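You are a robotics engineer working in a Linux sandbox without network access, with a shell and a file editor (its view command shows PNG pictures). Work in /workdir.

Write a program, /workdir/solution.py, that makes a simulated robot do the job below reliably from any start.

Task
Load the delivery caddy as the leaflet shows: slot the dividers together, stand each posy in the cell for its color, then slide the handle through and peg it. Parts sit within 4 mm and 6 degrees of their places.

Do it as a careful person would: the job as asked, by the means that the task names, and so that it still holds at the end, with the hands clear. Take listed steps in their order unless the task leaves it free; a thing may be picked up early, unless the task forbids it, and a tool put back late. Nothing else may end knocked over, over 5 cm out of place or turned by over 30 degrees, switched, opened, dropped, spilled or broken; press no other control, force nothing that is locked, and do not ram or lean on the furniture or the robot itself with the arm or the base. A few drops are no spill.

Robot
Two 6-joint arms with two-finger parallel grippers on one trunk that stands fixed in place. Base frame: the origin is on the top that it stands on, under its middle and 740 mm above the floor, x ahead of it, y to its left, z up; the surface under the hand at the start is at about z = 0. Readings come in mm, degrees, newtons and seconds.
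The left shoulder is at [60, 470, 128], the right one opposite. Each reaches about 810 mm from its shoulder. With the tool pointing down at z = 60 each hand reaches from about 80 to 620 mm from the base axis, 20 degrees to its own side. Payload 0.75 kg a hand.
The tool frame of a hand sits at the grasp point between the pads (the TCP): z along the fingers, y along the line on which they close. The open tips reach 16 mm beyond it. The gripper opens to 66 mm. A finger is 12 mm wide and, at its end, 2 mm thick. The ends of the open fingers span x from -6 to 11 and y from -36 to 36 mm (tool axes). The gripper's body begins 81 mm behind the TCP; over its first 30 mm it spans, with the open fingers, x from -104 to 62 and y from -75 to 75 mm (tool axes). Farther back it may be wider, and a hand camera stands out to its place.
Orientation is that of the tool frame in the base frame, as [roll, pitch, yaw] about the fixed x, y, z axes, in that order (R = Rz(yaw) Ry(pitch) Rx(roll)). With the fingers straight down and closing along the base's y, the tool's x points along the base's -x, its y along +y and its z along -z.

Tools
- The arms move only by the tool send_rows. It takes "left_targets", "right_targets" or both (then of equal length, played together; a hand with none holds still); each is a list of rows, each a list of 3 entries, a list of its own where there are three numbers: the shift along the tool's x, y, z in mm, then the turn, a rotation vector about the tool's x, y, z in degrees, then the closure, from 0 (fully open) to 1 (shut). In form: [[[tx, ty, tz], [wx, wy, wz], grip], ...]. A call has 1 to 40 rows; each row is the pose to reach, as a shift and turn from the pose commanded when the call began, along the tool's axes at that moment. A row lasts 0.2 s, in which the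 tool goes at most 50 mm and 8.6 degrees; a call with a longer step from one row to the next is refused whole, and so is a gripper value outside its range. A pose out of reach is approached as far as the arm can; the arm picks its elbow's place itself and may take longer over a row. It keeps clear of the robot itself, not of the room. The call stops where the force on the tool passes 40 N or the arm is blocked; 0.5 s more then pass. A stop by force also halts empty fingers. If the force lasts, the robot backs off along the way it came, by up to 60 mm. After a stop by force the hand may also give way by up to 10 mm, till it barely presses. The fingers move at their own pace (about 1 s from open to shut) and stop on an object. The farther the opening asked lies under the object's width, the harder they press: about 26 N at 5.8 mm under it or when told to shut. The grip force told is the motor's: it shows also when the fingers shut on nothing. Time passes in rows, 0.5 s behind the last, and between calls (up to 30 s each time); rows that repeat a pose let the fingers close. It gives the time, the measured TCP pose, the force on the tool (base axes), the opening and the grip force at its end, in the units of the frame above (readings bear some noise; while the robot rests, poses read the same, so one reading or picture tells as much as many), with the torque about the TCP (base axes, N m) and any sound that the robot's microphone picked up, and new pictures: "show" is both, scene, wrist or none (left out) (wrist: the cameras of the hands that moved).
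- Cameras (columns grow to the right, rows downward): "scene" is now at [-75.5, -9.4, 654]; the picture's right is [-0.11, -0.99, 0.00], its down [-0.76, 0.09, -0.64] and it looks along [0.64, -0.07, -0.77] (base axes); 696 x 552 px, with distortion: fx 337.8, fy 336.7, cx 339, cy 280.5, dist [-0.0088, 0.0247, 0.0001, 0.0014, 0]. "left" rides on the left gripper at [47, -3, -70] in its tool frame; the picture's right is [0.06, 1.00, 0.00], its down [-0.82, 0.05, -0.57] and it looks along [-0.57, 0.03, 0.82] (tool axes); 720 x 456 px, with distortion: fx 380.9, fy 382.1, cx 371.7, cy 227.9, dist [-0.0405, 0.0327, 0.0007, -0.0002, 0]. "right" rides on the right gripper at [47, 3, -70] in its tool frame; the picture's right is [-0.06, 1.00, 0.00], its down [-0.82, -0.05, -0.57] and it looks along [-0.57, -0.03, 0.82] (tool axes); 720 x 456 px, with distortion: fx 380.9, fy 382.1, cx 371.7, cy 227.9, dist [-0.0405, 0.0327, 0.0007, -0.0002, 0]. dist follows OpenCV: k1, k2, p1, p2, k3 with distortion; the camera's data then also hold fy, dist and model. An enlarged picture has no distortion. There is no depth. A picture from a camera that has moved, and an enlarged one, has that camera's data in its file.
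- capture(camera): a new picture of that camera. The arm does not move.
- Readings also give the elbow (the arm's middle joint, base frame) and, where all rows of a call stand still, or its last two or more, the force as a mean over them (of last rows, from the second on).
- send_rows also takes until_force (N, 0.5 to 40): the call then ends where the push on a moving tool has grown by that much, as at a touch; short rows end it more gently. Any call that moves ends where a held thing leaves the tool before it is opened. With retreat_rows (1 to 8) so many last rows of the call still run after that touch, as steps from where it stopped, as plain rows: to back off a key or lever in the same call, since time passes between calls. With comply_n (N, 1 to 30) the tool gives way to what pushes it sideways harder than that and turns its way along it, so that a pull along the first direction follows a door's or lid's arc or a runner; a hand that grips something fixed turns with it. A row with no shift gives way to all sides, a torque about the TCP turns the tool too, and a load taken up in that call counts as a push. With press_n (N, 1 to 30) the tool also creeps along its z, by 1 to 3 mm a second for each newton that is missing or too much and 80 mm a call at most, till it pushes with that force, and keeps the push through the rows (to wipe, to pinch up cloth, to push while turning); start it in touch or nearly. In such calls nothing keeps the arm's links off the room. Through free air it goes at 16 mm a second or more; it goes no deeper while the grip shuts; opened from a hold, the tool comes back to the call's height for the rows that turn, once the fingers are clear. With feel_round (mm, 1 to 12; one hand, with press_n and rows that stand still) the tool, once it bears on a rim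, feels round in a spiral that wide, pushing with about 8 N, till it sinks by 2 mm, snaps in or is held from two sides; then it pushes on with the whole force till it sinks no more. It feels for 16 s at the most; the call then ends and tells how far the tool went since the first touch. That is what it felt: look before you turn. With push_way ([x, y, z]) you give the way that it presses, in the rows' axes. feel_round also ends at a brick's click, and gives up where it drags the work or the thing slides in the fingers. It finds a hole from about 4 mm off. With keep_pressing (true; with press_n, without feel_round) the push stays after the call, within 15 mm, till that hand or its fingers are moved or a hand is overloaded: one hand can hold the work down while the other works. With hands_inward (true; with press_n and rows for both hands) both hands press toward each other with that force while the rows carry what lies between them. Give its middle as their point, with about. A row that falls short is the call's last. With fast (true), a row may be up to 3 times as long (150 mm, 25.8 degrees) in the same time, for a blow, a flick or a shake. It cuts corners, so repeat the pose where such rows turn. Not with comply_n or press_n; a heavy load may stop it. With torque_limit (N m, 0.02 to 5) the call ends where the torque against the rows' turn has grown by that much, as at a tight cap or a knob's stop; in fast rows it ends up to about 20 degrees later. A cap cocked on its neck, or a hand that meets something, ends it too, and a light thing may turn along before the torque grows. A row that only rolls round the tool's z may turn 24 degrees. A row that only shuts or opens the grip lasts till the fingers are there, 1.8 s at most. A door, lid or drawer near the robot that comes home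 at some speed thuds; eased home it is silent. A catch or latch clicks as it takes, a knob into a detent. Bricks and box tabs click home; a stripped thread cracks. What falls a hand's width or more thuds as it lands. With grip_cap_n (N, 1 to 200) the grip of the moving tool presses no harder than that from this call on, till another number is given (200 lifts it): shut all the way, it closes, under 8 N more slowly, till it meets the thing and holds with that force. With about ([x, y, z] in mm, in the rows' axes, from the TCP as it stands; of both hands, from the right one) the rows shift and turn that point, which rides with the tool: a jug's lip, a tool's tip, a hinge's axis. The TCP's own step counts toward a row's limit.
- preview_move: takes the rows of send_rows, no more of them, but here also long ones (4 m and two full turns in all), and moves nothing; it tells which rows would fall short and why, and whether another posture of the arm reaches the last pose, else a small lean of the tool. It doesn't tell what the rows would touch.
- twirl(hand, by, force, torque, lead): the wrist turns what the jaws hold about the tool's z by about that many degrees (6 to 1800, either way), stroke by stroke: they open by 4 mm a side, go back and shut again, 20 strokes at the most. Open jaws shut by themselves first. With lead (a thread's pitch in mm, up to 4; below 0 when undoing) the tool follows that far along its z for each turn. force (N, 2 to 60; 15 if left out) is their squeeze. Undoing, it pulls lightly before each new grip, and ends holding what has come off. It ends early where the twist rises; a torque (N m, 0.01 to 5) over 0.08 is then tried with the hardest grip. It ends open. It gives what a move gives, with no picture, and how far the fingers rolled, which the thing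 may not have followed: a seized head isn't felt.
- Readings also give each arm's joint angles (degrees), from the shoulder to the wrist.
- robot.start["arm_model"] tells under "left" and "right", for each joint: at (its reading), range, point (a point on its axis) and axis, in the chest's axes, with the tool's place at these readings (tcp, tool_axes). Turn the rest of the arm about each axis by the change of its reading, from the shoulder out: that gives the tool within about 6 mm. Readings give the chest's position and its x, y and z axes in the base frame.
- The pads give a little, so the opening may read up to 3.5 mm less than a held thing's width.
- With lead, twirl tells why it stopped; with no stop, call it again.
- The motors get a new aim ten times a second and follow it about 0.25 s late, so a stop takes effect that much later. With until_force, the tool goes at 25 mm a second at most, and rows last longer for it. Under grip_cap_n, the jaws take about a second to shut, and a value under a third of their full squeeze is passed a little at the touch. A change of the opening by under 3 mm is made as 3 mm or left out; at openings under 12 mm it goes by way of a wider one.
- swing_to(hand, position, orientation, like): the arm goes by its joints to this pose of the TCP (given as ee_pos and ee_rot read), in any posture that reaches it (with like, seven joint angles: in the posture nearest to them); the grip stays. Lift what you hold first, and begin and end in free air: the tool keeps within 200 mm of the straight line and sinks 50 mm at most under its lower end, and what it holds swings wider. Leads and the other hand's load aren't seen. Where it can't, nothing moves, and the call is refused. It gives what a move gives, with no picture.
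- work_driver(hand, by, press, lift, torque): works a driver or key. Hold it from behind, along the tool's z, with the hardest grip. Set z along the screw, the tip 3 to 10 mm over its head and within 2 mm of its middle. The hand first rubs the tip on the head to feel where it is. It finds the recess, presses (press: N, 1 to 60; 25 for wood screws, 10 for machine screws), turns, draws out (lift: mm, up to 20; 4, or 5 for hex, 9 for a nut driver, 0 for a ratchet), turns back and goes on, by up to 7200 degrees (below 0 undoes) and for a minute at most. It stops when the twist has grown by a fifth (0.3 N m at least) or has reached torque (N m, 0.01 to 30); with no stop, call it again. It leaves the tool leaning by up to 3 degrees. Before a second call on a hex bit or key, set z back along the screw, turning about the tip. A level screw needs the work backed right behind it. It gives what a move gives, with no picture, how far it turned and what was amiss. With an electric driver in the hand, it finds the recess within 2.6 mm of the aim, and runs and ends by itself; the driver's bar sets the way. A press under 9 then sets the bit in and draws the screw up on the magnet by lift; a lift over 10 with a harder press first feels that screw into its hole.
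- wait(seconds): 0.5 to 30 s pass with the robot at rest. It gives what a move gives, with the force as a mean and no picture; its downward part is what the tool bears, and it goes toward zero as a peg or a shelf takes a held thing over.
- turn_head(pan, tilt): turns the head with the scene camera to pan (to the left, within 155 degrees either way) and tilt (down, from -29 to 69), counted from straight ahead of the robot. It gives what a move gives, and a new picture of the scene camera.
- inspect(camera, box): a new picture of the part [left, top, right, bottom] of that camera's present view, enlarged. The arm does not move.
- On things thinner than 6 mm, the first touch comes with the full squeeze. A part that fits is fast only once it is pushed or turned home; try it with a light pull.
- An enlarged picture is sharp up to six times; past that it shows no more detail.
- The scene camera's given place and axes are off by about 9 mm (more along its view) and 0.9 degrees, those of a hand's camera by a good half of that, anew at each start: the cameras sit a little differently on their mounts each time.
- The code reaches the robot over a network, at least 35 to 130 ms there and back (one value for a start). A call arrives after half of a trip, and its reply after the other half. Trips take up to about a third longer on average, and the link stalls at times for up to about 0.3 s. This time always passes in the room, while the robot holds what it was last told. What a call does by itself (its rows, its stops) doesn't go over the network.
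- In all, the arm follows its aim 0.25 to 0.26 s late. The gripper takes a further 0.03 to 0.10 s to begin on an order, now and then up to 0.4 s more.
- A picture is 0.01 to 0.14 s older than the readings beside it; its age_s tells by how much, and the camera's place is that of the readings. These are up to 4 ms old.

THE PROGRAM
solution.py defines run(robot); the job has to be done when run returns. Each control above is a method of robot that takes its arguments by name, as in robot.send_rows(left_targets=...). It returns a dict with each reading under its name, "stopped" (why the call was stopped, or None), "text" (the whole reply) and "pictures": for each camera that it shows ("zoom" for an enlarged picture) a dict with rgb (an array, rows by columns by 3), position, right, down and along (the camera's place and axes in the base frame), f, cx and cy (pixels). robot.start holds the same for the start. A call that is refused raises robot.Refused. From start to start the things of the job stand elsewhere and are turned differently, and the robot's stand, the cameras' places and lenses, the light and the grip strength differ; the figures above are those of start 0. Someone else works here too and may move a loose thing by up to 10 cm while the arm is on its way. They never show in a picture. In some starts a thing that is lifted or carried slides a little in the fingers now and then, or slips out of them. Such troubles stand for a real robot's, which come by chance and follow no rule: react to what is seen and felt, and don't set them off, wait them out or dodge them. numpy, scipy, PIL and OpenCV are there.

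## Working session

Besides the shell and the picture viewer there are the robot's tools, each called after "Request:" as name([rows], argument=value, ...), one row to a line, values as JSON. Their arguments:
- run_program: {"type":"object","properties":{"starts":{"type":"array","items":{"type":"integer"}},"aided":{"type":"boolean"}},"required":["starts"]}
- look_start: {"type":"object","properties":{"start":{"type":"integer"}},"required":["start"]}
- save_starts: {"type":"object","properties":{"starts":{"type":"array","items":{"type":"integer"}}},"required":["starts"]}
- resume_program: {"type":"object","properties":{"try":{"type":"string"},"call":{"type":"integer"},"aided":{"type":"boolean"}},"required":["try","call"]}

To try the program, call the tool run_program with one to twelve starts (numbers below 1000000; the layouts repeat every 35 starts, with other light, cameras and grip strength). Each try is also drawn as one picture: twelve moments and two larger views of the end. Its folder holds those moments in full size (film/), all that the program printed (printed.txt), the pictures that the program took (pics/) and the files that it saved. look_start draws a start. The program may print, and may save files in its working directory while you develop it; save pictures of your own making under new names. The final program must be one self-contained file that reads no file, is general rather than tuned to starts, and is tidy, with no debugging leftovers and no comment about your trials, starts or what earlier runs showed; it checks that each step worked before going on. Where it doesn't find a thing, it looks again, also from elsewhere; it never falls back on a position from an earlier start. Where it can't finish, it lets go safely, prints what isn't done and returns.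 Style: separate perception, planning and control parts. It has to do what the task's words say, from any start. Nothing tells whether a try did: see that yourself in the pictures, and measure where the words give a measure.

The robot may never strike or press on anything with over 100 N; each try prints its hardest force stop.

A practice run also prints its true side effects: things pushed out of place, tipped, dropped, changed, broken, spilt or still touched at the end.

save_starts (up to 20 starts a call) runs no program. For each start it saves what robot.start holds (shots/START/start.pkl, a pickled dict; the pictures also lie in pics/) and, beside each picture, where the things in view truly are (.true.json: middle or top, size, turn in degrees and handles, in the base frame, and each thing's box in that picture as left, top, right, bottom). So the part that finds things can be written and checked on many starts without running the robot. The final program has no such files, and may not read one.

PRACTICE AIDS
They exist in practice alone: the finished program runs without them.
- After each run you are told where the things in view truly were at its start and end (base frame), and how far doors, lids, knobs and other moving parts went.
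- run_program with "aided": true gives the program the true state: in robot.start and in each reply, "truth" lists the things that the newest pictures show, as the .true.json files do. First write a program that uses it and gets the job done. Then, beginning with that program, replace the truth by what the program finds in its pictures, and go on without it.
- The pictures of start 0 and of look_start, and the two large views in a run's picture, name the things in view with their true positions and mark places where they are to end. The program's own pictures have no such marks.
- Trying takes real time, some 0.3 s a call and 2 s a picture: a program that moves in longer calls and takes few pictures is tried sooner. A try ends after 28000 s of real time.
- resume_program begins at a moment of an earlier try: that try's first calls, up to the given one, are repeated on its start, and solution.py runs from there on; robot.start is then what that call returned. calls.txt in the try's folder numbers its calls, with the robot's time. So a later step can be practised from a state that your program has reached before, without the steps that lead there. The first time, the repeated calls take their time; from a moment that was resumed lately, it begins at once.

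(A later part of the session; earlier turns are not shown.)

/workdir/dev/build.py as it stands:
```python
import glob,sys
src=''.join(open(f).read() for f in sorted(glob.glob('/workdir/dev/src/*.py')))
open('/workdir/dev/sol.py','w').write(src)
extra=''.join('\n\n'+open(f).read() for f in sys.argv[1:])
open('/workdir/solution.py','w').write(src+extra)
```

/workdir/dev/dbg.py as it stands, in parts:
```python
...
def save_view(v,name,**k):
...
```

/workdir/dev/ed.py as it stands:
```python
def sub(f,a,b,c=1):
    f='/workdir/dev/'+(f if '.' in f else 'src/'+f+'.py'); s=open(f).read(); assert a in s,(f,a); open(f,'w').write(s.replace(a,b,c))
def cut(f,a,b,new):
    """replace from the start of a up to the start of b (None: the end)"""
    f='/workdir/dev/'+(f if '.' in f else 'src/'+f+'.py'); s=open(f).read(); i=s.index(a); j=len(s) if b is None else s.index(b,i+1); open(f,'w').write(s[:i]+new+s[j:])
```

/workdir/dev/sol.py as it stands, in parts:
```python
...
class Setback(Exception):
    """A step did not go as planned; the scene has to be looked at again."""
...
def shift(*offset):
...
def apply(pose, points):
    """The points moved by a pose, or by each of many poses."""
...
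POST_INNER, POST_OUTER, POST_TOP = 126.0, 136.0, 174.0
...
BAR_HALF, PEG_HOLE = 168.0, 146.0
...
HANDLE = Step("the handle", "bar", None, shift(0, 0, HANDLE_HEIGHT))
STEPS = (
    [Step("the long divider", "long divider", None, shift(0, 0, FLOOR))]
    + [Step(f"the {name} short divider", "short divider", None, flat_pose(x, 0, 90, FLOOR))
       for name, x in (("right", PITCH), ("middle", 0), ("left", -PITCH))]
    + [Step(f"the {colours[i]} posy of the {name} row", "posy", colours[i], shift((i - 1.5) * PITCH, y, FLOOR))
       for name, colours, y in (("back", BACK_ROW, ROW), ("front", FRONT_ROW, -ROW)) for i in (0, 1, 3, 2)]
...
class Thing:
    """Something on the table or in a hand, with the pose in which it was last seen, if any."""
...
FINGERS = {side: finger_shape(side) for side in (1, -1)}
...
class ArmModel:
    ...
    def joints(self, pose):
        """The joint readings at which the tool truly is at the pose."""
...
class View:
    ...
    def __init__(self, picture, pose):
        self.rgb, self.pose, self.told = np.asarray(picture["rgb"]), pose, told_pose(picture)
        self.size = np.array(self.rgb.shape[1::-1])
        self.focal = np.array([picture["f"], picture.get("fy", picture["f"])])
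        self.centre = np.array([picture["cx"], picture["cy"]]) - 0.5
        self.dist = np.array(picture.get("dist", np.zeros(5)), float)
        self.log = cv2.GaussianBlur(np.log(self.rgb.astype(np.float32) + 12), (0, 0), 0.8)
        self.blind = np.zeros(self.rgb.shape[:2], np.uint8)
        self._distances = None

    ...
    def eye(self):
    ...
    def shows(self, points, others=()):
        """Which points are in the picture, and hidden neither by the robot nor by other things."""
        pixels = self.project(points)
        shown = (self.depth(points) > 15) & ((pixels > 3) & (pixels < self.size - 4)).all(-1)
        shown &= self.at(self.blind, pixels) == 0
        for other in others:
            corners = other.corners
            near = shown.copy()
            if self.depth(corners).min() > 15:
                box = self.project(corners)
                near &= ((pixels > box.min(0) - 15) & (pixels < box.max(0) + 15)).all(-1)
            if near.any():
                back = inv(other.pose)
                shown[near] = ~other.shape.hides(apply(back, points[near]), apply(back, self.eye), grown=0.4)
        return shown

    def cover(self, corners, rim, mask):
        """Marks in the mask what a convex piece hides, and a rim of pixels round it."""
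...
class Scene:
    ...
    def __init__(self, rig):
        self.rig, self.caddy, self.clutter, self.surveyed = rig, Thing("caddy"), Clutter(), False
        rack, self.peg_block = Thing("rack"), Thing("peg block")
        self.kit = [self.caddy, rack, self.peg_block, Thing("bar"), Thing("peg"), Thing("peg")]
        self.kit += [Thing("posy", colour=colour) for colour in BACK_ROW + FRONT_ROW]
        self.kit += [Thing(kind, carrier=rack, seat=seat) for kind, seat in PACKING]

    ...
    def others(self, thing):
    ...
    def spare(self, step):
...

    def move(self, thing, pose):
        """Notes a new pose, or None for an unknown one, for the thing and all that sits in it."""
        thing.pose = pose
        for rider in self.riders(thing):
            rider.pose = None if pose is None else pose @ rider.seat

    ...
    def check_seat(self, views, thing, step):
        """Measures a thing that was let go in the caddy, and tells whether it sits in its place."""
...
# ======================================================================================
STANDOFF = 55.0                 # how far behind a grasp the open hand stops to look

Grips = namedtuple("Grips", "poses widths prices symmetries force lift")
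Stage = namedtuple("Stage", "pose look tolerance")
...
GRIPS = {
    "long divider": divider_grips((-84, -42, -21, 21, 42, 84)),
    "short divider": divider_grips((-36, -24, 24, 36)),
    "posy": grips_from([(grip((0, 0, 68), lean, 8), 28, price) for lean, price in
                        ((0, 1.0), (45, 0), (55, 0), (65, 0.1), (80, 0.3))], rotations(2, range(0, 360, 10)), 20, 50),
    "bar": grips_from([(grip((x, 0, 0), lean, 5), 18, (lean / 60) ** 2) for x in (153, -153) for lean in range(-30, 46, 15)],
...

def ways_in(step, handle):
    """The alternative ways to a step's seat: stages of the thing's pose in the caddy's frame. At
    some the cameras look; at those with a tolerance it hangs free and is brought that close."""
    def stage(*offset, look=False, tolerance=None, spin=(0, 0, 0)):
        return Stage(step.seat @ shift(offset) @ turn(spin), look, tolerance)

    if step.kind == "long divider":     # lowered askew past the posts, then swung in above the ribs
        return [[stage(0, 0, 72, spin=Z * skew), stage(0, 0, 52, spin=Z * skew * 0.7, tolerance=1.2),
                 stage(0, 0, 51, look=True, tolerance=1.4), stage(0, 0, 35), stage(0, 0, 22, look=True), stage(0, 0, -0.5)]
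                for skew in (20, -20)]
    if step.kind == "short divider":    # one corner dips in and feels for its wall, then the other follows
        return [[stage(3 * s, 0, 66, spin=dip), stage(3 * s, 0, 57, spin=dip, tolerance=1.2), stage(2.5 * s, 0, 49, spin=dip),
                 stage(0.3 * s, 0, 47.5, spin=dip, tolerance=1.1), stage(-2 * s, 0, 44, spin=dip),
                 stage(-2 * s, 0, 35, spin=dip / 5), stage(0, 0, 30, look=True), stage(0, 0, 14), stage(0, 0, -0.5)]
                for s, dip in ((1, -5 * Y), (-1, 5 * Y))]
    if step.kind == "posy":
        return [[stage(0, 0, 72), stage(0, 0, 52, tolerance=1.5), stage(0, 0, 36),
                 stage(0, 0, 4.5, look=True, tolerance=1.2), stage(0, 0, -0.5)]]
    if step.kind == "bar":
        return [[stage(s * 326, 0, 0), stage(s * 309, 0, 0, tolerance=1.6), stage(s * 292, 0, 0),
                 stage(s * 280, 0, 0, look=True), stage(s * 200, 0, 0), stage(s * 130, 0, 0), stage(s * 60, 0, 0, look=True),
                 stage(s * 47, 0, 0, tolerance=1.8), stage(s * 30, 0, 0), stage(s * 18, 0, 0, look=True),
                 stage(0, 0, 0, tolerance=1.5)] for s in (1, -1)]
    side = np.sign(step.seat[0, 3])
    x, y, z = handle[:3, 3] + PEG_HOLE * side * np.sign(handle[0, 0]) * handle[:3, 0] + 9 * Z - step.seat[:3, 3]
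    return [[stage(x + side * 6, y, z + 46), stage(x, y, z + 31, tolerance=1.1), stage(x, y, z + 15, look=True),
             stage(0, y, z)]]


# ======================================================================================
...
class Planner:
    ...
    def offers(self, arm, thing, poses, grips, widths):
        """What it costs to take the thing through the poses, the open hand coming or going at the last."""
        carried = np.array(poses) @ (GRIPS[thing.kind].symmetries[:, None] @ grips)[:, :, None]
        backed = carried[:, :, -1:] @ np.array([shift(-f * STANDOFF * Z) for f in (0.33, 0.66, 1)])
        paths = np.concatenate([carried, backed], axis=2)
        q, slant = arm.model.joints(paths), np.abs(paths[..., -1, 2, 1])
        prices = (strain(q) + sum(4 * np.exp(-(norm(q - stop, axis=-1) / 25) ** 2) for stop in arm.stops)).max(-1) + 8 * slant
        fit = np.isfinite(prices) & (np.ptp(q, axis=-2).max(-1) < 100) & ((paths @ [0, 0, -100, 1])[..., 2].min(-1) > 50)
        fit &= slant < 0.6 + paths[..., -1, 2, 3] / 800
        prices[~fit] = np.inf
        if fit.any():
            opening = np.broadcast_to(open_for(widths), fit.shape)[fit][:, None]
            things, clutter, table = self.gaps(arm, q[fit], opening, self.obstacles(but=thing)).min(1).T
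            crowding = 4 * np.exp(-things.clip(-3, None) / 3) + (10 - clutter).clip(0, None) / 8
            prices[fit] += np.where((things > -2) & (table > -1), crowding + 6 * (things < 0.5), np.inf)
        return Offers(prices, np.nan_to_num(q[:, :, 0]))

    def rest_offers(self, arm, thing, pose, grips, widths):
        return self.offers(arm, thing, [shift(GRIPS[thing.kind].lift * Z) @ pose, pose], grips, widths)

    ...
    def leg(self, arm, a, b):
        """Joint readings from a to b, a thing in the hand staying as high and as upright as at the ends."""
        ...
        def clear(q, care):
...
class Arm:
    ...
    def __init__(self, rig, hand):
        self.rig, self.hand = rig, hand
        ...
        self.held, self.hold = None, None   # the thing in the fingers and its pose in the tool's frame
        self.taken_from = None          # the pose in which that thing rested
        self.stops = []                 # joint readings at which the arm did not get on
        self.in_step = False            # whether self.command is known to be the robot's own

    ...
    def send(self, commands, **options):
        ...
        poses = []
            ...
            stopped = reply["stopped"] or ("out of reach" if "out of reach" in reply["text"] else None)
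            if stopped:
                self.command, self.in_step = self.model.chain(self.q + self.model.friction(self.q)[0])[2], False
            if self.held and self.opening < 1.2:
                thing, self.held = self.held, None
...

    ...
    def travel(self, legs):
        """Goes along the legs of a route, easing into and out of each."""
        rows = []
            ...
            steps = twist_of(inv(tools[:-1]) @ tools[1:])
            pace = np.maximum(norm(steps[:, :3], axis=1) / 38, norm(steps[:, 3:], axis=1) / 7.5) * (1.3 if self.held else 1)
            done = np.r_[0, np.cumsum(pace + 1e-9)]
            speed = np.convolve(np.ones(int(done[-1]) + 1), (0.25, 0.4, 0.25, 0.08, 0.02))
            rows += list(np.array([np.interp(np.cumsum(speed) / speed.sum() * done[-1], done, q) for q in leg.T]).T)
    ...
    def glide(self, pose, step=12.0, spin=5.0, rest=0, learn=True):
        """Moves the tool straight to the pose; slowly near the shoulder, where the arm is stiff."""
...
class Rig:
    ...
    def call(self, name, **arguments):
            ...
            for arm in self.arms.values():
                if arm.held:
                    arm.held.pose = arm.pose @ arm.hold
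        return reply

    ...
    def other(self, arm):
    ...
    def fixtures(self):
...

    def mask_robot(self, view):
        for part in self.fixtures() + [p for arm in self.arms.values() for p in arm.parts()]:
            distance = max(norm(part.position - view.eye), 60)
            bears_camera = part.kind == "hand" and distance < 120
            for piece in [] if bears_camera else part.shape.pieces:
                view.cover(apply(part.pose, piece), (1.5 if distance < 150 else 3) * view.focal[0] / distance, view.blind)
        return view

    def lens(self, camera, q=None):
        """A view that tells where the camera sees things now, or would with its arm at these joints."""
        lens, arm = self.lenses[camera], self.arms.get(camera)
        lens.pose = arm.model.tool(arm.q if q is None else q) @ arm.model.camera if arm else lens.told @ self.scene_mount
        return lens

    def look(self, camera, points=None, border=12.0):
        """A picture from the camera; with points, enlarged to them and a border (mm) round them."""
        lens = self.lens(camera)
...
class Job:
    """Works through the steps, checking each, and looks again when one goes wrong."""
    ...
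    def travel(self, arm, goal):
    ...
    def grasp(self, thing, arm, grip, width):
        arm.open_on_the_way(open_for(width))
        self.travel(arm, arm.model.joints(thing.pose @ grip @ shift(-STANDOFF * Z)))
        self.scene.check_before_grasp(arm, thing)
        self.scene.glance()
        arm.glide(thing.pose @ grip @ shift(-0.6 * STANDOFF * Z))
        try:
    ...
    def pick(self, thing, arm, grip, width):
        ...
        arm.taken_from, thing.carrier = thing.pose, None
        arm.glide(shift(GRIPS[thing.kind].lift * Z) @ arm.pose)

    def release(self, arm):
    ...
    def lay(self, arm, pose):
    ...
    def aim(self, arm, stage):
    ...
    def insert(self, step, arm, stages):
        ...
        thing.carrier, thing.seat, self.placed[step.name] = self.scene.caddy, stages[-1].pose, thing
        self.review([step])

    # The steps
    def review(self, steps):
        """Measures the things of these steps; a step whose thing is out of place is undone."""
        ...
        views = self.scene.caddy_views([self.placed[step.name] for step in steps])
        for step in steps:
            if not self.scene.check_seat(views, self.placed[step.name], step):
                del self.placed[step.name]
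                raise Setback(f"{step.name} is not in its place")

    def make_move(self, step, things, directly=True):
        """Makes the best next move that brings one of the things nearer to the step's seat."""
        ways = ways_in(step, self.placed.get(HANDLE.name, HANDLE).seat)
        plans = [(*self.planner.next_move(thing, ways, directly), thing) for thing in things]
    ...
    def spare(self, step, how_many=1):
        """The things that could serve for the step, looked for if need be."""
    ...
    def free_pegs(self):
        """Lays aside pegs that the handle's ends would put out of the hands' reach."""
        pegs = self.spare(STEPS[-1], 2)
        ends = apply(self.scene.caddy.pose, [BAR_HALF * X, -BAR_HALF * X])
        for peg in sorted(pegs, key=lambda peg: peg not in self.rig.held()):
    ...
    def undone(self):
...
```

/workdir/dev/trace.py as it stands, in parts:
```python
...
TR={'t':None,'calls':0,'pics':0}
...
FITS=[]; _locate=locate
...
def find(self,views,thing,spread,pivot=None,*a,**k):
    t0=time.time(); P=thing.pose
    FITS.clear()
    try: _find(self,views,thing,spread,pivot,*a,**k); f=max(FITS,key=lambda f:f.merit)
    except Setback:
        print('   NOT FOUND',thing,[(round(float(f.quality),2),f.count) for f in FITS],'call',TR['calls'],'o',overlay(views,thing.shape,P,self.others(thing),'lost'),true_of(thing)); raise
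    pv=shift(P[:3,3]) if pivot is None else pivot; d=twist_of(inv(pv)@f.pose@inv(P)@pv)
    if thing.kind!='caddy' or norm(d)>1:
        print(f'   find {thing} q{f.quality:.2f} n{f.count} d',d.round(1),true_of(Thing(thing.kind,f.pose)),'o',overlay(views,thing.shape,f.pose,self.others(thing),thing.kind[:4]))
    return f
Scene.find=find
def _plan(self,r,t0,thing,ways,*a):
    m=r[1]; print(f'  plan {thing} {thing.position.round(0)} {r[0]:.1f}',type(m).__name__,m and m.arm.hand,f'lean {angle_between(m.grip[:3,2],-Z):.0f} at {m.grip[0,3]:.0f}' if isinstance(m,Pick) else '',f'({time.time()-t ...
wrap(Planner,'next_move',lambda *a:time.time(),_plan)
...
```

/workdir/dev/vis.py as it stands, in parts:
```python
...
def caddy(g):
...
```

```bash
cd /workdir/dev; cat > _e.py <<'E'
from ed import *
# stretched arm
sub('h_control','''"""Goes along the legs of a route, easing into and out of each."""''','''"""Goes along the legs of a route, easing into and out of each; slowly where the arm is stretched out."""''')
sub('h_control',''' / 7.5) * (1.3 if self.held else 1)
''',''' / 7.5) * (1.3 if self.held else 1)
            pace *= np.interp(leg[1:, 2], (35, 50), (2.5, 1))
''')
# standoff
sub('g_plan','''STANDOFF = 55.0                 # how far behind a grasp the open hand stops to look

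''','')
sub('g_plan','''def ways_in(step, handle):
    """The alternative ways to a step's seat: stages of the thing's pose in the caddy's frame. At
    some the cameras look; at those with a tolerance it hangs free and is brought that close."""
''','''def standoff(thing, grips):
    """How far behind each grip the open hand is clear of the thing, and stops to look."""
    return np.where((thing.kind == "posy") & (grips[..., 2, 2] < -0.9), 80.0, 55.0)


def ways_in(step, bar):
    """The alternative ways to a step's seat: stages of the thing's pose in the caddy's frame. At
    some the cameras look; at those with a tolerance it hangs free and is brought that close.
    The bar's pose in that frame is given once it is threaded."""
''')
sub('g_plan','''        return [[stage(s * 326, 0, 0), stage(s * 309, 0, 0, tolerance=1.6), stage(s * 292, 0, 0),
''','''        ways = [[stage(s * 326, 0, 0), stage(s * 309, 0, 0, tolerance=1.6), stage(s * 292, 0, 0),
''')
sub('g_plan','''                 stage(0, 0, 0, tolerance=1.5)] for s in (1, -1)]
    side = np.sign(step.seat[0, 3])
    x, y, z = handle[:3, 3] + PEG_HOLE * side * np.sign(handle[0, 0]) * handle[:3, 0] + 9 * Z - step.seat[:3, 3]
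''','''                 stage(0, 0, 0, tolerance=1.5)] for s in (1, -1)]
        if bar is None:
            return ways
        return [[stage(bar[0, 3], 0, 0)] + [ahead for ahead in ways[int(bar[0, 3] < 0)] if abs(ahead.pose[0, 3]) <= abs(bar[0, 3])]]
    side, bar = np.sign(step.seat[0, 3]), HANDLE.seat if bar is None else bar
    x, y, z = bar[:3, 3] + PEG_HOLE * side * np.sign(bar[0, 0]) * bar[:3, 0] + 9 * Z - step.seat[:3, 3]
''')
sub('g_plan','''np.array([shift(-f * STANDOFF * Z) for f in (0.33, 0.66, 1)])''','''np.array([[shift(-f * far * Z) for f in (0.33, 0.66, 1)] for far in standoff(thing, grips)])''')
sub('g_plan','''[shift(GRIPS[thing.kind].lift * Z) @ pose, pose], grips, widths)''','''[self.lift(thing) @ pose, pose], grips, widths)''')
sub('g_plan','''    def rest_offers(''','''    def lift(self, thing):
        """The shift by which the thing is first raised; a threaded bar stays in its posts."""
        return shift((0 if thing is self.scene.bar and self.scene.threaded_bar() is not None else GRIPS[thing.kind].lift) * Z)

    def rest_offers(''')
sub('h_control','''        self.taken_from = None          # the pose in which that thing rested
''','''        self.taken_from = None          # the pose in which that thing rested
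        self.standoff = 0.0             # how far the hand backs away from it
''')
sub('i_job','''        self.travel(arm, arm.model.joints(thing.pose @ grip @ shift(-STANDOFF * Z)))
''','''        arm.standoff = standoff(thing, grip)
        self.travel(arm, arm.model.joints(thing.pose @ grip @ shift(-arm.standoff * Z)))
''')
sub('i_job','shift(-0.6 * STANDOFF * Z)','shift((22 - arm.standoff) * Z)')
sub('i_job','arm.glide(shift(GRIPS[thing.kind].lift * Z) @ arm.pose)','arm.glide(self.planner.lift(thing) @ arm.pose)')
sub('i_job','shift(-STANDOFF * Z)','shift(-arm.standoff * Z)')
sub('i_job','''        except Setback:
            for pose in passed[::-1] if arm.held else []:
                arm.glide(pose, learn=False)
            raise
        self.release(arm)
''','''        except Setback:
            if arm.held:
                for pose in passed[::-1]:
                    arm.glide(pose, learn=False)
                raise
            # It has slipped out on its way in: the bar stays where it is, the others drop into their seats.
            thing.pose = (arm.pose if step is HANDLE else self.aim(arm, stages[-1])) @ arm.hold
        self.release(arm)
''')
sub('i_job','''        self.review([step])
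''','''        self.review([other for other in STEPS if other is step or (step.kind == "peg" and other is HANDLE)])
''')
sub('i_job','''        for step in steps:
            if not self.scene.check_seat(views, self.placed[step.name], step):
                del self.placed[step.name]
                raise Setback(f"{step.name} is not in its place")
''','''        amiss = [step.name for step in steps if not self.scene.check_seat(views, self.placed[step.name], step)]
        self.placed = {name: thing for name, thing in self.placed.items() if name not in amiss}
        if amiss:
            raise Setback(f"{amiss[0]} is not in its place")
''')
sub('i_job','ways_in(step, self.placed.get(HANDLE.name, HANDLE).seat)','ways_in(step, self.scene.threaded_bar())')
sub('i_job','''        pegs = self.spare(STEPS[-1], 2)
''','''        pegs = self.spare(STEPS[-1], sum(step.kind == "peg" for step in self.undone()))
''')
sub('i_job','''            if arm.held:
                self.lay(arm, arm.taken_from)
''','''            if arm.held is self.scene.bar and self.scene.threaded_bar() is not None:
                self.release(arm)
            elif arm.held:
                self.lay(arm, arm.taken_from)
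''')
sub('f_scene','''        rack, self.peg_block = Thing("rack"), Thing("peg block")
        self.kit = [self.caddy, rack, self.peg_block, Thing("bar"),''','''        rack, self.peg_block, self.bar = Thing("rack"), Thing("peg block"), Thing("bar")
        self.kit = [self.caddy, rack, self.peg_block, self.bar,''')
sub('f_scene','''    def move(self, thing, pose):''','''    def threaded_bar(self):
        """The bar's pose in the caddy's frame if it runs through a post's eye."""
        if self.bar.pose is not None and self.caddy.pose is not None:
            pose = inv(self.caddy.pose) @ self.bar.pose
            if (np.abs(pose - HANDLE.seat)[:3, 3] < (BAR_HALF + POST_OUTER, 20, 20)).all():
                return pose
        return None

    def move(self, thing, pose):''')
# unmask
sub('d_vision','''        self.blind = np.zeros(self.rgb.shape[:2], np.uint8)
''','''        self.blind = np.zeros(self.rgb.shape[:2], np.uint8)     # where the robot is in the picture
        self.fingers = []       # those that hold a thing, and hide only what is behind them
''')
sub('d_vision','''        for other in others:
            corners = other.corners''','''        for other in [*others, *self.fingers]:
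            corners = other.corners''')
cut('h_control','    def mask_robot(','    def lens(','''    def mask_robot(self, view):
        parts = self.fixtures()
        for arm in self.arms.values():
            for part in arm.parts():
                near = norm(part.position - view.eye) < 120
                if part.kind == "finger" and arm.held and not near:
                    view.fingers.append(part)
                elif part.kind != "hand" or not near:
                    parts.append(part)
        for part in parts:
            distance = max(norm(part.position - view.eye), 60)
            for piece in part.shape.pieces:
                view.cover(apply(part.pose, piece), (1.5 if distance < 150 else 3) * view.focal[0] / distance, view.blind)
        return view

''')
sub('trace.py','''    FITS.clear()
''','''    FITS.clear()
    if thing.kind=='peg' and pivot is not None:
        for i,v in enumerate(views): save_view(v,f"peg{TR['calls']}_{i}.pkl",fingers=[(f.pose,f.shape is FINGERS[1]) for f in v.fingers],P=P,pivot=pivot,others=[(t.kind,t.pose) for t in self.others(thing)],truth=[t[2] for t in TRUTHS[-3:]])
''')
E
python3 _e.py; python3 build.py dbg.py; grep -n "STANDOFF\|ways_in" *.py src/*.py | grep -v old_sol | cut -c1-140; cat mock.py
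```

```text
_e.py:9:sub('g_plan','''STANDOFF = 55.0                 # how far behind a grasp the open hand stops to look
_e.py:12:sub('g_plan','''def ways_in(step, handle):
_e.py:20:def ways_in(step, bar):
_e.py:38:sub('g_plan','''np.array([shift(-f * STANDOFF * Z) for f in (0.33, 0.66, 1)])''','''np.array([[shift(-f * far * Z) for f in (0.33, 
_e.py:49:sub('i_job','''        self.travel(arm, arm.model.joints(thing.pose @ grip @ shift(-STANDOFF * Z)))
_e.py:53:sub('i_job','shift(-0.6 * STANDOFF * Z)','shift((22 - arm.standoff) * Z)')
_e.py:55:sub('i_job','shift(-STANDOFF * Z)','shift(-arm.standoff * Z)')
_e.py:82:sub('i_job','ways_in(step, self.placed.get(HANDLE.name, HANDLE).seat)','ways_in(step, self.scene.threaded_bar())')
sol.py:1159:def ways_in(step, bar):
sol.py:1945:        ways = ways_in(step, self.scene.threaded_bar())
t1.py:10:        ways=ways_in(st,STEPS[12].seat); P=[(*job.planner.next_move(t,ways),t) for t in sc.spare(st)]
t2.py:10:    for st in STEPS[13:]: print('  ',st.name,*[pl.way_prices(a,t,ways_in(st,STEPS[12].seat),G.poses,G.widths).min((0,1)).round(1) f
src/g_plan.py:52:def ways_in(step, bar):
src/i_job.py:195:        ways = ways_in(step, self.scene.threaded_bar())
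"""perception-free mock: tests planning and logic"""
from data import *
import solution as S
class Mock:
    Refused=RuntimeError
    def __init__(s,n,seed=0,trouble=0):
        st=pickle.load(open(f'/workdir/shots/{n}/start.pkl','rb')); s.start=st; s.r={k:v for k,v in st.items() if k!='pictures'}; s.r['text']=''
        (_,s.v,T),=shots([n]); s.v.pose=camera_from_caddy(s.v,T[0],[6,6,12,1,1,1]).pose; s.T=T; s.rng=np.random.default_rng(seed); s.trouble=trouble
        s.cmd={}; s.rows=0; s.log=[]; s.true={}; s.grip={}
    def setq(s,h):
        a=s.job.rig.arms[h]; qc=a.model.solve(s.cmd[h]); assert not np.isnan(qc).any(),'unreachable'
        m,hf=a.model.friction(qc); q=np.clip(np.delete(s.r[h+'_joint angles'],2),qc-m-hf,qc-m+hf); P=a.model.chain(q)[2]
        s.r=dict(s.r); s.r[h+'_ee_pos']=P[:3,3]; s.r[h+'_ee_rot']=Rotation.from_matrix(P[:3,:3]).as_euler('xyz',degrees=True); s.r[h+'_joint angles']=np.insert(q,2,0)
        if h in s.grip: s.true[s.grip[h][0]]=P@s.grip[h][1]
        return P
    def swing_to(s,hand,position,orientation,like):
        P=shift(position); P[:3,:3]=Rotation.from_euler('xyz',orientation,degrees=True).as_matrix(); s.cmd[hand]=P; s.setq(hand); s.r['stopped']=None; return s.r
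    def turn_head(s,pan,tilt): return dict(s.r,pictures=s.start['pictures'])
    def drop(s,t,near,rest,spread):
        for i in range(2000):
            P=flat_pose(*(near[:2]+s.rng.normal(size=2)*(spread+i*.3)),s.rng.uniform(0,360))@rest
            oth=[Thing(o.kind,p) for o,p in s.true.items() if o is not t]+s.job.rig.fixtures(); c=apply(P,t.shape.balls[:,:3])
            if clearance(c,t.shape.balls[:,3],oth)>8 and (s.job.scene.clutter.distance(c)-t.shape.balls[:,3]).min()>5: s.true[t]=P; return
    def send_rows(s,left_targets=None,right_targets=None,**k):
        h='left' if left_targets else 'right'; c0=s.cmd[h]; s.r['stopped']=None
        for t,w,g in left_targets or right_targets:
            s.cmd[h]=c0@twist(np.r_[t,w]); P=s.setq(h); s.rows+=1
            if g<1: s.grip.pop(h,None); s.r[h+'_opening']=66*(1-g)
            elif h not in s.grip:
                o0=s.r[h+'_opening']; s.r[h+'_opening']=0; line=apply(P,[(PAD_X,y,z) for y in np.arange(-int(o0/2)-.5,o0/2) for z in (10,15)])
                for th,p in s.true.items():
                    n=(th.shape.distance(apply(inv(p),line))<0).reshape(-1,2).any(1).sum()
                    if n and th.kind in GRIPS: s.grip[h]=(th,inv(P)@p); s.r[h+'_opening']=n-(th.kind=='posy')*2
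            elif s.trouble and len(left_targets or right_targets)>8 and s.rng.random()<s.trouble:
                th=s.grip.pop(h)[0]; s.drop(th,P[:3,3],LOOKS[th.kind].rests[-1 if th.kind!='peg' else 0],30); s.r[h+'_opening']=0; s.r['stopped']='left'; s.log.append(f'[drop {th}]'); break
        return s.r
def patch(M):
    def update(sc,view=None,anew=False):
        if not M.true:
            T=list(M.T)
            for t in sc.kit:
                o=next((o for o in T if str(o)==str(t)),None)
                if o: T.remove(o); M.true[t]=o.pose
        for t,p in M.true.items():
            if t.carrier is None and t not in sc.rig.held(): sc.move(t,p)
    def survey(sc):
        update(sc)
        if not sc.surveyed: sc.clutter.carve(M.v,sc.things); sc.surveyed=True
    def find(sc,views,t,*a,**k):
        if norm(M.true[t][:3,3]-t.position)>15: raise Astray('gone')
        sc.move(t,M.true[t])
    Scene.update,Scene.survey,Scene.find=update,survey,find; Scene.glance=lambda *a:None; Scene.caddy_views=lambda *a:[]
    Rig.look=Rig.panorama=lambda *a,**k:None
    def cal(job,arm):
        ps=job.planner.viewpoints(arm,job.scene.caddy.position+50*Z,(240,400))
        for q in ps[:3]: job.travel(arm,q)
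        job.stand_by(arm)
    Job.calibrate=cal
_i=Job.__init__
def init(j,r): _i(j,r); r.job=j
Job.__init__=init
for name,tag in (('pick',lambda t,a,*r:a.hand[0].upper()),('lay',lambda *a:'_'),('hand_over',lambda *a:'h'),('insert',lambda *a:' ')):
    def mk(f,tag):
        def g(j,*a): j.rig.robot.log.append(tag(*a)); return f(j,*a)
        return g
    setattr(Job,name,mk(getattr(Job,name),tag))
_route=Planner.route
def route(pl,arm,goal):
    t0=time.time()
    try:
        r=_route(pl,arm,goal)
        if time.time()-t0>2: pl.rig.robot.log.append(f'({time.time()-t0:.0f}s)')
        return r
    except Setback:
        ends=np.array([arm.q,goal]); ob=pl.obstacles(but=arm.held)+pl.rig.other(arm).parts(); op=max(arm.opening,66*(1-arm.closure))
        print('ROUTE',arm.held,ends.round(0),arm.model.tool(ends)[:,:3,3].round(0),pl.gaps(arm,ends,op,ob,arm.held).round(0),sep='\n')
        leg=pl.leg(arm,*ends); print(len(leg),np.isnan(leg).any(),pl.gaps(arm,np.nan_to_num(leg),op,ob,arm.held)[::max(1,len(leg)//12)].round(0).T); raise
Planner.route=route
if __name__=='__main__':
    tr=float(sys.argv[1])
    for n in map(int,sys.argv[2:]):
        M=Mock(n%35,n,tr); patch(M); t0=time.time(); S.print=lambda *a:M.log.append('<'+' '.join(map(str,a))[:90]+'>')
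        try: S.run(M)
        except Exception: M.log.append(traceback.format_exc()[-700:])
        print(n,''.join(M.log),M.rows,f'{time.time()-t0:.0f}s',flush=True)
```

```bash
cd /workdir/dev; cat > _e.py <<'E'
from ed import *
sub('h_control','''            if stopped:
                self.command, self.in_step''','''            if stopped:
                self.rig.call("wait", seconds=0.6)      # fingers that have lost their thing take that long to shut
                self.command, self.in_step''')
E
python3 _e.py; cat > inj1.py <<'E'
import random as _rnd
_ways=ways_in; _I={'n':0}
_insert=Job.insert
def insert(self,step,arm,stages):
    if step is HANDLE and not _I['n']:
        _I['n']=1; k=_rnd.choice([-1,-1,-4]); print('!! INJECT early release',k); stages=stages[:k]
    return _insert(self,step,arm,stages)
Job.insert=insert
E
python3 build.py dbg.py; (python3 mock.py 0 25 27 > m1.txt & python3 mock.py 0 28 31 5 > m2.txt; wait); cat m1.txt m2.txt; python3 build.py dbg.py trace.py inj1.py
```

```text
25 L L L L R R R R R R R R (3s)L L R <The caddy is loaded.> 1693 24s
27 L L L L R R R R R R R R (4s)L_L L R <The caddy is loaded.> 1712 28s
28 L L L L R R R R (3s)R L R R (2s)L L R <The caddy is loaded.> 1735 20s
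31 L L L L R R R R R L L R R L L_R <The caddy is loaded.> 1863 25s
5 L L L L L L L L R L L L (2s)R L L_R <The caddy is loaded.> 1931 29s
```

Request:
run_program(starts=[235,237,238,241,248,250,267,269], aided=true)

```text
start 235: the program ran to its end; ended at 776 s after 594 calls; force stops 0; side effects: none; picture: runs/022_start235/film.png
truly, at the start (base frame, mm): delivery caddy middle [336.0, 51.0, 87.0], turned -85.0 degrees; long divider middle [431.0, 373.0, 28.0], turned -14.0 degrees; short divider middle [350.0, 357.0, 28.0], turned -14.0 degrees; short divider middle [495.0, 320.0, 28.0], turned -14.0 degrees; short divider middle [413.0, 303.0, 28.0], turned -14.0 degrees; table posy middle [96.0, -272.0, 62.0], turned 27.0 degrees; table posy middle [312.0, -151.0, 62.0], turned -115.0 degrees; table posy middle [619.0, -297.0, 62.0], turned -30.0 degrees; table posy middle [213.0, -287.0, 62.0], turned -78.0 degrees; table posy middle [120.0, -171.0, 62.0], turned -50.0 degrees; table posy middle [454.0, -288.0, 62.0], turned -86.0 degrees; table posy middle [466.0, -197.0, 62.0], turned -9.0 degrees; table posy middle [334.0, -325.0, 62.0], turned -82.0 degrees; handle bar middle [220.0, 30.0, 9.0], turned -90.0 degrees; handle peg middle [176.0, 44.0, 8.0], turned 87.0 degrees; handle peg middle [86.0, 228.0, 8.0], turned 3.0 degrees
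truly, at the end (base frame, mm): delivery caddy middle [336.0, 51.0, 87.0], turned -85.0 degrees; long divider middle [335.0, 51.0, 32.0], turned -85.0 degrees; short divider middle [335.0, 52.0, 32.0], turned 5.0 degrees; short divider middle [330.0, 114.0, 32.0], turned 5.0 degrees; short divider middle [341.0, -12.0, 32.0], turned 5.0 degrees; table posy middle [295.0, 144.0, 72.0], turned 102.0 degrees; table posy middle [372.0, 23.0, 72.0], turned -120.0 degrees; table posy middle [376.0, -41.0, 72.0], turned -55.0 degrees; table posy middle [314.0, -45.0, 72.0], turned -84.0 degrees; table posy middle [361.0, 148.0, 72.0], turned -124.0 degrees; table posy middle [366.0, 84.0, 72.0], turned -29.0 degrees; table posy middle [303.0, 80.0, 72.0], turned 26.0 degrees; table posy middle [308.0, 19.0, 72.0], turned -36.0 degrees; handle bar middle [336.0, 52.0, 151.0], turned -84.0 degrees; handle peg middle [350.0, -93.0, 157.0], turned -174.0 degrees; handle peg middle [321.0, 197.0, 157.0], turned 22.0 degrees
1 setbacks; The caddy is loaded. done 594 242 840

start 237: the program ran to its end; ended at 779 s after 580 calls; force stops 0; side effects: none; picture: runs/022_start237/film.png
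truly, at the start (base frame, mm): delivery caddy middle [345.0, 30.0, 87.0], turned -90.0 degrees; long divider middle [422.0, 355.0, 28.0], turned 0.0 degrees; short divider middle [347.0, 318.0, 28.0], turned 0.0 degrees; short divider middle [497.0, 319.0, 28.0], turned 0.0 degrees; short divider middle [422.0, 283.0, 28.0], turned 0.0 degrees; table posy middle [395.0, -199.0, 62.0], turned -70.0 degrees; table posy middle [290.0, -272.0, 62.0], turned 0.0 degrees; table posy middle [527.0, -421.0, 62.0], turned -177.0 degrees; table posy middle [127.0, -76.0, 62.0], turned 167.0 degrees; table posy middle [291.0, -186.0, 62.0], turned -26.0 degrees; table posy middle [178.0, -187.0, 62.0], turned 74.0 degrees; table posy middle [468.0, -108.0, 62.0], turned 153.0 degrees; table posy middle [191.0, -295.0, 62.0], turned 134.0 degrees; handle bar middle [235.0, 51.0, 9.0], turned -87.0 degrees; handle peg middle [296.0, 203.0, 8.0], turned -117.0 degrees; handle peg middle [150.0, 63.0, 8.0], turned 35.0 degrees
truly, at the end (base frame, mm): delivery caddy middle [345.0, 30.0, 87.0], turned -90.0 degrees; long divider middle [345.0, 30.0, 32.0], turned -90.0 degrees; short divider middle [344.0, -34.0, 32.0], turned 0.0 degrees; short divider middle [345.0, 93.0, 32.0], turned 0.0 degrees; short divider middle [344.0, 30.0, 32.0], turned 0.0 degrees; table posy middle [314.0, 125.0, 72.0], turned -79.0 degrees; table posy middle [377.0, 0.0, 72.0], turned 11.0 degrees; table posy middle [313.0, -2.0, 72.0], turned -96.0 degrees; table posy middle [377.0, 124.0, 72.0], turned -173.0 degrees; table posy middle [315.0, -64.0, 72.0], turned -46.0 degrees; table posy middle [377.0, 60.0, 72.0], turned 106.0 degrees; table posy middle [313.0, 63.0, 72.0], turned 134.0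 degrees; table posy middle [377.0, -66.0, 72.0], turned 122.0 degrees; handle bar middle [345.0, 30.0, 151.0], turned -90.0 degrees; handle peg middle [343.0, -117.0, 157.0], turned 164.0 degrees; handle peg middle [346.0, 175.0, 157.0], turned 16.0 degrees
2 setbacks; The caddy is loaded. done 580 262 864

start 238: the program ran to its end; ended at 968 s after 698 calls; force stops 0; side effects: none; picture: runs/022_start238/film.png
truly, at the start (base frame, mm): delivery caddy middle [336.0, -19.0, 87.0], turned -89.0 degrees; long divider middle [400.0, 281.0, 28.0], turned 0.0 degrees; short divider middle [325.0, 245.0, 28.0], turned 0.0 degrees; short divider middle [475.0, 245.0, 28.0], turned 0.0 degrees; short divider middle [400.0, 209.0, 28.0], turned 0.0 degrees; table posy middle [406.0, -217.0, 62.0], turned -79.0 degrees; table posy middle [425.0, -367.0, 62.0], turned 167.0 degrees; table posy middle [570.0, -350.0, 62.0], turned -157.0 degrees; table posy middle [138.0, -138.0, 62.0], turned -53.0 degrees; table posy middle [334.0, -369.0, 62.0], turned 77.0 degrees; table posy middle [485.0, -260.0, 62.0], turned -90.0 degrees; table posy middle [463.0, -35.0, 62.0], turned -102.0 degrees; table posy middle [133.0, -291.0, 62.0], turned -84.0 degrees; handle bar middle [223.0, -70.0, 9.0], turned 95.0 degrees; handle peg middle [170.0, 150.0, 8.0], turned 47.0 degrees; handle peg middle [456.0, 341.0, 8.0], turned 45.0 degrees
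truly, at the end (base frame, mm): delivery caddy middle [341.0, 35.0, 87.0], turned -90.0 degrees; long divider middle [341.0, 35.0, 32.0], turned -90.0 degrees; short divider middle [341.0, -28.0, 32.0], turned 0.0 degrees; short divider middle [341.0, 35.0, 32.0], turned 1.0 degrees; short divider middle [341.0, 99.0, 32.0], turned 0.0 degrees; table posy middle [372.0, 68.0, 72.0], turned -48.0 degrees; table posy middle [374.0, 5.0, 72.0], turned -164.0 degrees; table posy middle [373.0, -60.0, 72.0], turned 122.0 degrees; table posy middle [311.0, -60.0, 72.0], turned -23.0 degrees; table posy middle [375.0, 131.0, 72.0], turned 77.0 degrees; table posy middle [310.0, 129.0, 72.0], turned -20.0 degrees; table posy middle [310.0, 67.0, 72.0], turned -142.0 degrees; table posy middle [310.0, 5.0, 72.0], turned -65.0 degrees; handle bar middle [342.0, 36.0, 151.0], turned 90.0 degrees; handle peg middle [342.0, 182.0, 157.0], turned 0.0 degrees; handle peg middle [342.0, -110.0, 157.0], turned -164.0 degrees
3 setbacks; The caddy is loaded. done 698 295 976

start 241: the program ran to its end; ended at 897 s after 660 calls; force stops 0; side effects: none; picture: runs/022_start241/film.png
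truly, at the start (base frame, mm): delivery caddy middle [351.0, 44.0, 87.0], turned -90.0 degrees; long divider middle [412.0, 343.0, 28.0], turned 2.0 degrees; short divider middle [338.0, 304.0, 28.0], turned 2.0 degrees; short divider middle [488.0, 309.0, 28.0], turned 2.0 degrees; short divider middle [415.0, 271.0, 28.0], turned 2.0 degrees; table posy middle [583.0, -265.0, 62.0], turned 105.0 degrees; table posy middle [166.0, -163.0, 62.0], turned -91.0 degrees; table posy middle [366.0, -259.0, 62.0], turned -16.0 degrees; table posy middle [137.0, 184.0, 62.0], turned 1.0 degrees; table posy middle [433.0, -178.0, 62.0], turned 110.0 degrees; table posy middle [489.0, -328.0, 62.0], turned 14.0 degrees; table posy middle [165.0, 101.0, 62.0], turned -55.0 degrees; table posy middle [241.0, -340.0, 62.0], turned -178.0 degrees; handle bar middle [234.0, -67.0, 9.0], turned -89.0 degrees; handle peg middle [366.0, 404.0, 8.0], turned -96.0 degrees; handle peg middle [481.0, 202.0, 8.0], turned 152.0 degrees
truly, at the end (base frame, mm): delivery caddy middle [351.0, 44.0, 87.0], turned -90.0 degrees; long divider middle [350.0, 44.0, 32.0], turned -90.0 degrees; short divider middle [350.0, -19.0, 32.0], turned 0.0 degrees; short divider middle [351.0, 107.0, 32.0], turned 0.0 degrees; short divider middle [350.0, 45.0, 32.0], turned 0.0 degrees; table posy middle [319.0, 139.0, 72.0], turned -179.0 degrees; table posy middle [320.0, 76.0, 72.0], turned -71.0 degrees; table posy middle [382.0, -49.0, 72.0], turned -36.0 degrees; table posy middle [382.0, 138.0, 72.0], turned 40.0 degrees; table posy middle [319.0, -52.0, 72.0], turned 59.0 degrees; table posy middle [385.0, 76.0, 72.0], turned 124.0 degrees; table posy middle [382.0, 12.0, 72.0], turned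 -46.0 degrees; table posy middle [320.0, 14.0, 72.0], turned -128.0 degrees; handle bar middle [351.0, 44.0, 151.0], turned -90.0 degrees; handle peg middle [351.0, 190.0, 157.0], turned -2.0 degrees; handle peg middle [203.0, 2.0, 8.0], turned -47.0 degrees
8 setbacks; Not done: the right peg done 660 313 1013

start 248: the program ran to its end; ended at 901 s after 647 calls; force stops 0; side effects: none; picture: runs/022_start248/film.png
truly, at the start (base frame, mm): delivery caddy middle [345.0, 80.0, 87.0], turned -90.0 degrees; long divider middle [452.0, 409.0, 28.0], turned -3.0 degrees; short divider middle [376.0, 377.0, 28.0], turned -3.0 degrees; short divider middle [525.0, 369.0, 28.0], turned -3.0 degrees; short divider middle [449.0, 337.0, 28.0], turned -3.0 degrees; table posy middle [171.0, -189.0, 62.0], turned 8.0 degrees; table posy middle [294.0, -133.0, 62.0], turned 82.0 degrees; table posy middle [366.0, -121.0, 62.0], turned 88.0 degrees; table posy middle [513.0, -193.0, 62.0], turned 79.0 degrees; table posy middle [657.0, -240.0, 62.0], turned 109.0 degrees; table posy middle [473.0, -73.0, 62.0], turned 171.0 degrees; table posy middle [469.0, 115.0, 62.0], turned -175.0 degrees; table posy middle [400.0, -252.0, 62.0], turned 84.0 degrees; handle bar middle [126.0, 103.0, 9.0], turned 70.0 degrees; handle peg middle [338.0, 247.0, 8.0], turned -24.0 degrees; handle peg middle [417.0, 260.0, 8.0], turned 84.0 degrees
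truly, at the end (base frame, mm): delivery caddy middle [344.0, 80.0, 87.0], turned -90.0 degrees; long divider middle [344.0, 80.0, 32.0], turned -90.0 degrees; short divider middle [344.0, 17.0, 32.0], turned 0.0 degrees; short divider middle [344.0, 144.0, 32.0], turned 0.0 degrees; short divider middle [344.0, 80.0, 32.0], turned 0.0 degrees; table posy middle [375.0, 111.0, 72.0], turned 38.0 degrees; table posy middle [376.0, 49.0, 72.0], turned 92.0 degrees; table posy middle [314.0, 49.0, 72.0], turned 78.0 degrees; table posy middle [314.0, -16.0, 72.0], turned 39.0 degrees; table posy middle [378.0, 174.0, 72.0], turned 155.0 degrees; table posy middle [312.0, 173.0, 72.0], turned 151.0 degrees; table posy middle [313.0, 110.0, 72.0], turned -44.0 degrees; table posy middle [377.0, -15.0, 72.0], turned 76.0 degrees; handle bar middle [345.0, 81.0, 151.0], turned 90.0 degrees; handle peg middle [345.0, -65.0, 157.0], turned -135.0 degrees; handle peg middle [345.0, 226.0, 157.0], turned -15.0 degrees
2 setbacks; The caddy is loaded. done 647 278 978

start 250: the program ran to its end; ended at 792 s after 581 calls; force stops 0; side effects: none; picture: runs/022_start250/film.png
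truly, at the start (base frame, mm): delivery caddy middle [320.0, 158.0, 87.0], turned -88.0 degrees; long divider middle [394.0, 468.0, 28.0], turned -5.0 degrees; short divider middle [315.0, 440.0, 28.0], turned -5.0 degrees; short divider middle [465.0, 425.0, 28.0], turned -5.0 degrees; short divider middle [387.0, 397.0, 28.0], turned -5.0 degrees; table posy middle [454.0, -192.0, 62.0], turned -5.0 degrees; table posy middle [129.0, -5.0, 62.0], turned -104.0 degrees; table posy middle [473.0, 157.0, 62.0], turned -98.0 degrees; table posy middle [87.0, 104.0, 62.0], turned 127.0 degrees; table posy middle [127.0, -203.0, 62.0], turned 143.0 degrees; table posy middle [374.0, -84.0, 62.0], turned 180.0 degrees; table posy middle [249.0, -191.0, 62.0], turned -157.0 degrees; table posy middle [449.0, 2.0, 62.0], turned 16.0 degrees; handle bar middle [199.0, 104.0, 9.0], turned -92.0 degrees; handle peg middle [178.0, 402.0, 8.0], turned 7.0 degrees; handle peg middle [151.0, 352.0, 8.0], turned 98.0 degrees
truly, at the end (base frame, mm): delivery caddy middle [319.0, 159.0, 87.0], turned -88.0 degrees; long divider middle [319.0, 158.0, 32.0], turned -88.0 degrees; short divider middle [320.0, 158.0, 32.0], turned 2.0 degrees; short divider middle [317.0, 222.0, 32.0], turned 2.0 degrees; short divider middle [321.0, 95.0, 32.0], turned 2.0 degrees; table posy middle [283.0, 253.0, 72.0], turned 88.0 degrees; table posy middle [353.0, 127.0, 72.0], turned -113.0 degrees; table posy middle [289.0, 126.0, 72.0], turned -16.0 degrees; table posy middle [348.0, 255.0, 72.0], turned -150.0 degrees; table posy middle [292.0, 63.0, 72.0], turned -175.0 degrees; table posy middle [349.0, 192.0, 72.0], turned -147.0 degrees; table posy middle [287.0, 190.0, 72.0],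 turned 156.0 degrees; table posy middle [355.0, 65.0, 72.0], turned -21.0 degrees; handle bar middle [320.0, 159.0, 151.0], turned -88.0 degrees; handle peg middle [315.0, 304.0, 157.0], turned 22.0 degrees; handle peg middle [326.0, 14.0, 157.0], turned -163.0 degrees
1 setbacks; The caddy is loaded. done 581 251 867

start 267: the program ran to its end; ended at 894 s after 635 calls; force stops 0; side effects: none; picture: runs/022_start267/film.png
truly, at the start (base frame, mm): delivery caddy middle [327.0, 20.0, 87.0], turned -92.0 degrees; long divider middle [408.0, 364.0, 28.0], turned 11.0 degrees; short divider middle [342.0, 314.0, 28.0], turned 11.0 degrees; short divider middle [489.0, 343.0, 28.0], turned 11.0 degrees; short divider middle [422.0, 294.0, 28.0], turned 11.0 degrees; table posy middle [531.0, -347.0, 62.0], turned 166.0 degrees; table posy middle [300.0, -231.0, 62.0], turned -98.0 degrees; table posy middle [569.0, -242.0, 62.0], turned 37.0 degrees; table posy middle [213.0, -189.0, 62.0], turned -97.0 degrees; table posy middle [143.0, -95.0, 62.0], turned -172.0 degrees; table posy middle [470.0, 33.0, 62.0], turned -167.0 degrees; table posy middle [394.0, -192.0, 62.0], turned 67.0 degrees; table posy middle [354.0, -339.0, 62.0], turned -114.0 degrees; handle bar middle [214.0, 24.0, 9.0], turned -87.0 degrees; handle peg middle [255.0, 217.0, 8.0], turned 2.0 degrees; handle peg middle [457.0, 200.0, 8.0], turned 124.0 degrees
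truly, at the end (base frame, mm): delivery caddy middle [328.0, 20.0, 87.0], turned -92.0 degrees; long divider middle [328.0, 20.0, 32.0], turned -92.0 degrees; short divider middle [325.0, -44.0, 32.0], turned -2.0 degrees; short divider middle [330.0, 83.0, 32.0], turned -2.0 degrees; short divider middle [328.0, 20.0, 32.0], turned -2.0 degrees; table posy middle [300.0, 118.0, 72.0], turned -106.0 degrees; table posy middle [358.0, -12.0, 72.0], turned 161.0 degrees; table posy middle [296.0, -9.0, 72.0], turned 45.0 degrees; table posy middle [293.0, -74.0, 72.0], turned -119.0 degrees; table posy middle [362.0, 113.0, 72.0], turned -136.0 degrees; table posy middle [361.0, 50.0, 72.0], turned -160.0 degrees; table posy middle [298.0, 53.0, 72.0], turned 86.0 degrees; table posy middle [356.0, -75.0, 72.0], turned -165.0 degrees; handle bar middle [328.0, 19.0, 151.0], turned -92.0 degrees; handle peg middle [332.0, 164.0, 157.0], turned -47.0 degrees; handle peg middle [324.0, -127.0, 157.0], turned 164.0 degrees
2 setbacks; The caddy is loaded. done 635 267 952

start 269: the program ran to its end; ended at 789 s after 584 calls; force stops 0; side effects: none; picture: runs/022_start269/film.png
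truly, at the start (base frame, mm): delivery caddy middle [334.0, 1.0, 87.0], turned -110.0 degrees; long divider middle [370.0, 303.0, 28.0], turned -7.0 degrees; short divider middle [291.0, 276.0, 28.0], turned -7.0 degrees; short divider middle [440.0, 258.0, 28.0], turned -7.0 degrees; short divider middle [361.0, 231.0, 28.0], turned -7.0 degrees; table posy middle [536.0, -314.0, 62.0], turned -17.0 degrees; table posy middle [31.0, -259.0, 62.0], turned 107.0 degrees; table posy middle [268.0, -291.0, 62.0], turned 1.0 degrees; table posy middle [158.0, -249.0, 62.0], turned 32.0 degrees; table posy middle [256.0, -386.0, 62.0], turned 4.0 degrees; table posy middle [412.0, -336.0, 62.0], turned 27.0 degrees; table posy middle [391.0, -234.0, 62.0], turned 16.0 degrees; table posy middle [107.0, -26.0, 62.0], turned 36.0 degrees; handle bar middle [175.0, 1.0, 9.0], turned -88.0 degrees; handle peg middle [88.0, 128.0, 8.0], turned -126.0 degrees; handle peg middle [275.0, 351.0, 8.0], turned 146.0 degrees
truly, at the end (base frame, mm): delivery caddy middle [336.0, 0.0, 87.0], turned -111.0 degrees; long divider middle [335.0, 0.0, 32.0], turned -111.0 degrees; short divider middle [313.0, -59.0, 32.0], turned -21.0 degrees; short divider middle [358.0, 60.0, 32.0], turned -21.0 degrees; short divider middle [335.0, 1.0, 32.0], turned -21.0 degrees; table posy middle [341.0, 101.0, 72.0], turned 42.0 degrees; table posy middle [317.0, 41.0, 72.0], turned -135.0 degrees; table posy middle [295.0, -18.0, 72.0], turned 10.0 degrees; table posy middle [399.0, 76.0, 72.0], turned 90.0 degrees; table posy middle [275.0, -78.0, 72.0], turned -140.0 degrees; table posy middle [376.0, 18.0, 72.0], turned 54.0 degrees; table posy middle [355.0, -40.0, 72.0], turned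 3.0 degrees; table posy middle [332.0, -99.0, 72.0], turned 72.0 degrees; handle bar middle [336.0, 0.0, 151.0], turned -111.0 degrees; handle peg middle [388.0, 135.0, 157.0], turned 174.0 degrees; handle peg middle [285.0, -137.0, 157.0], turned 115.0 degrees
1 setbacks; The caddy is loaded. done 584 245 871
```

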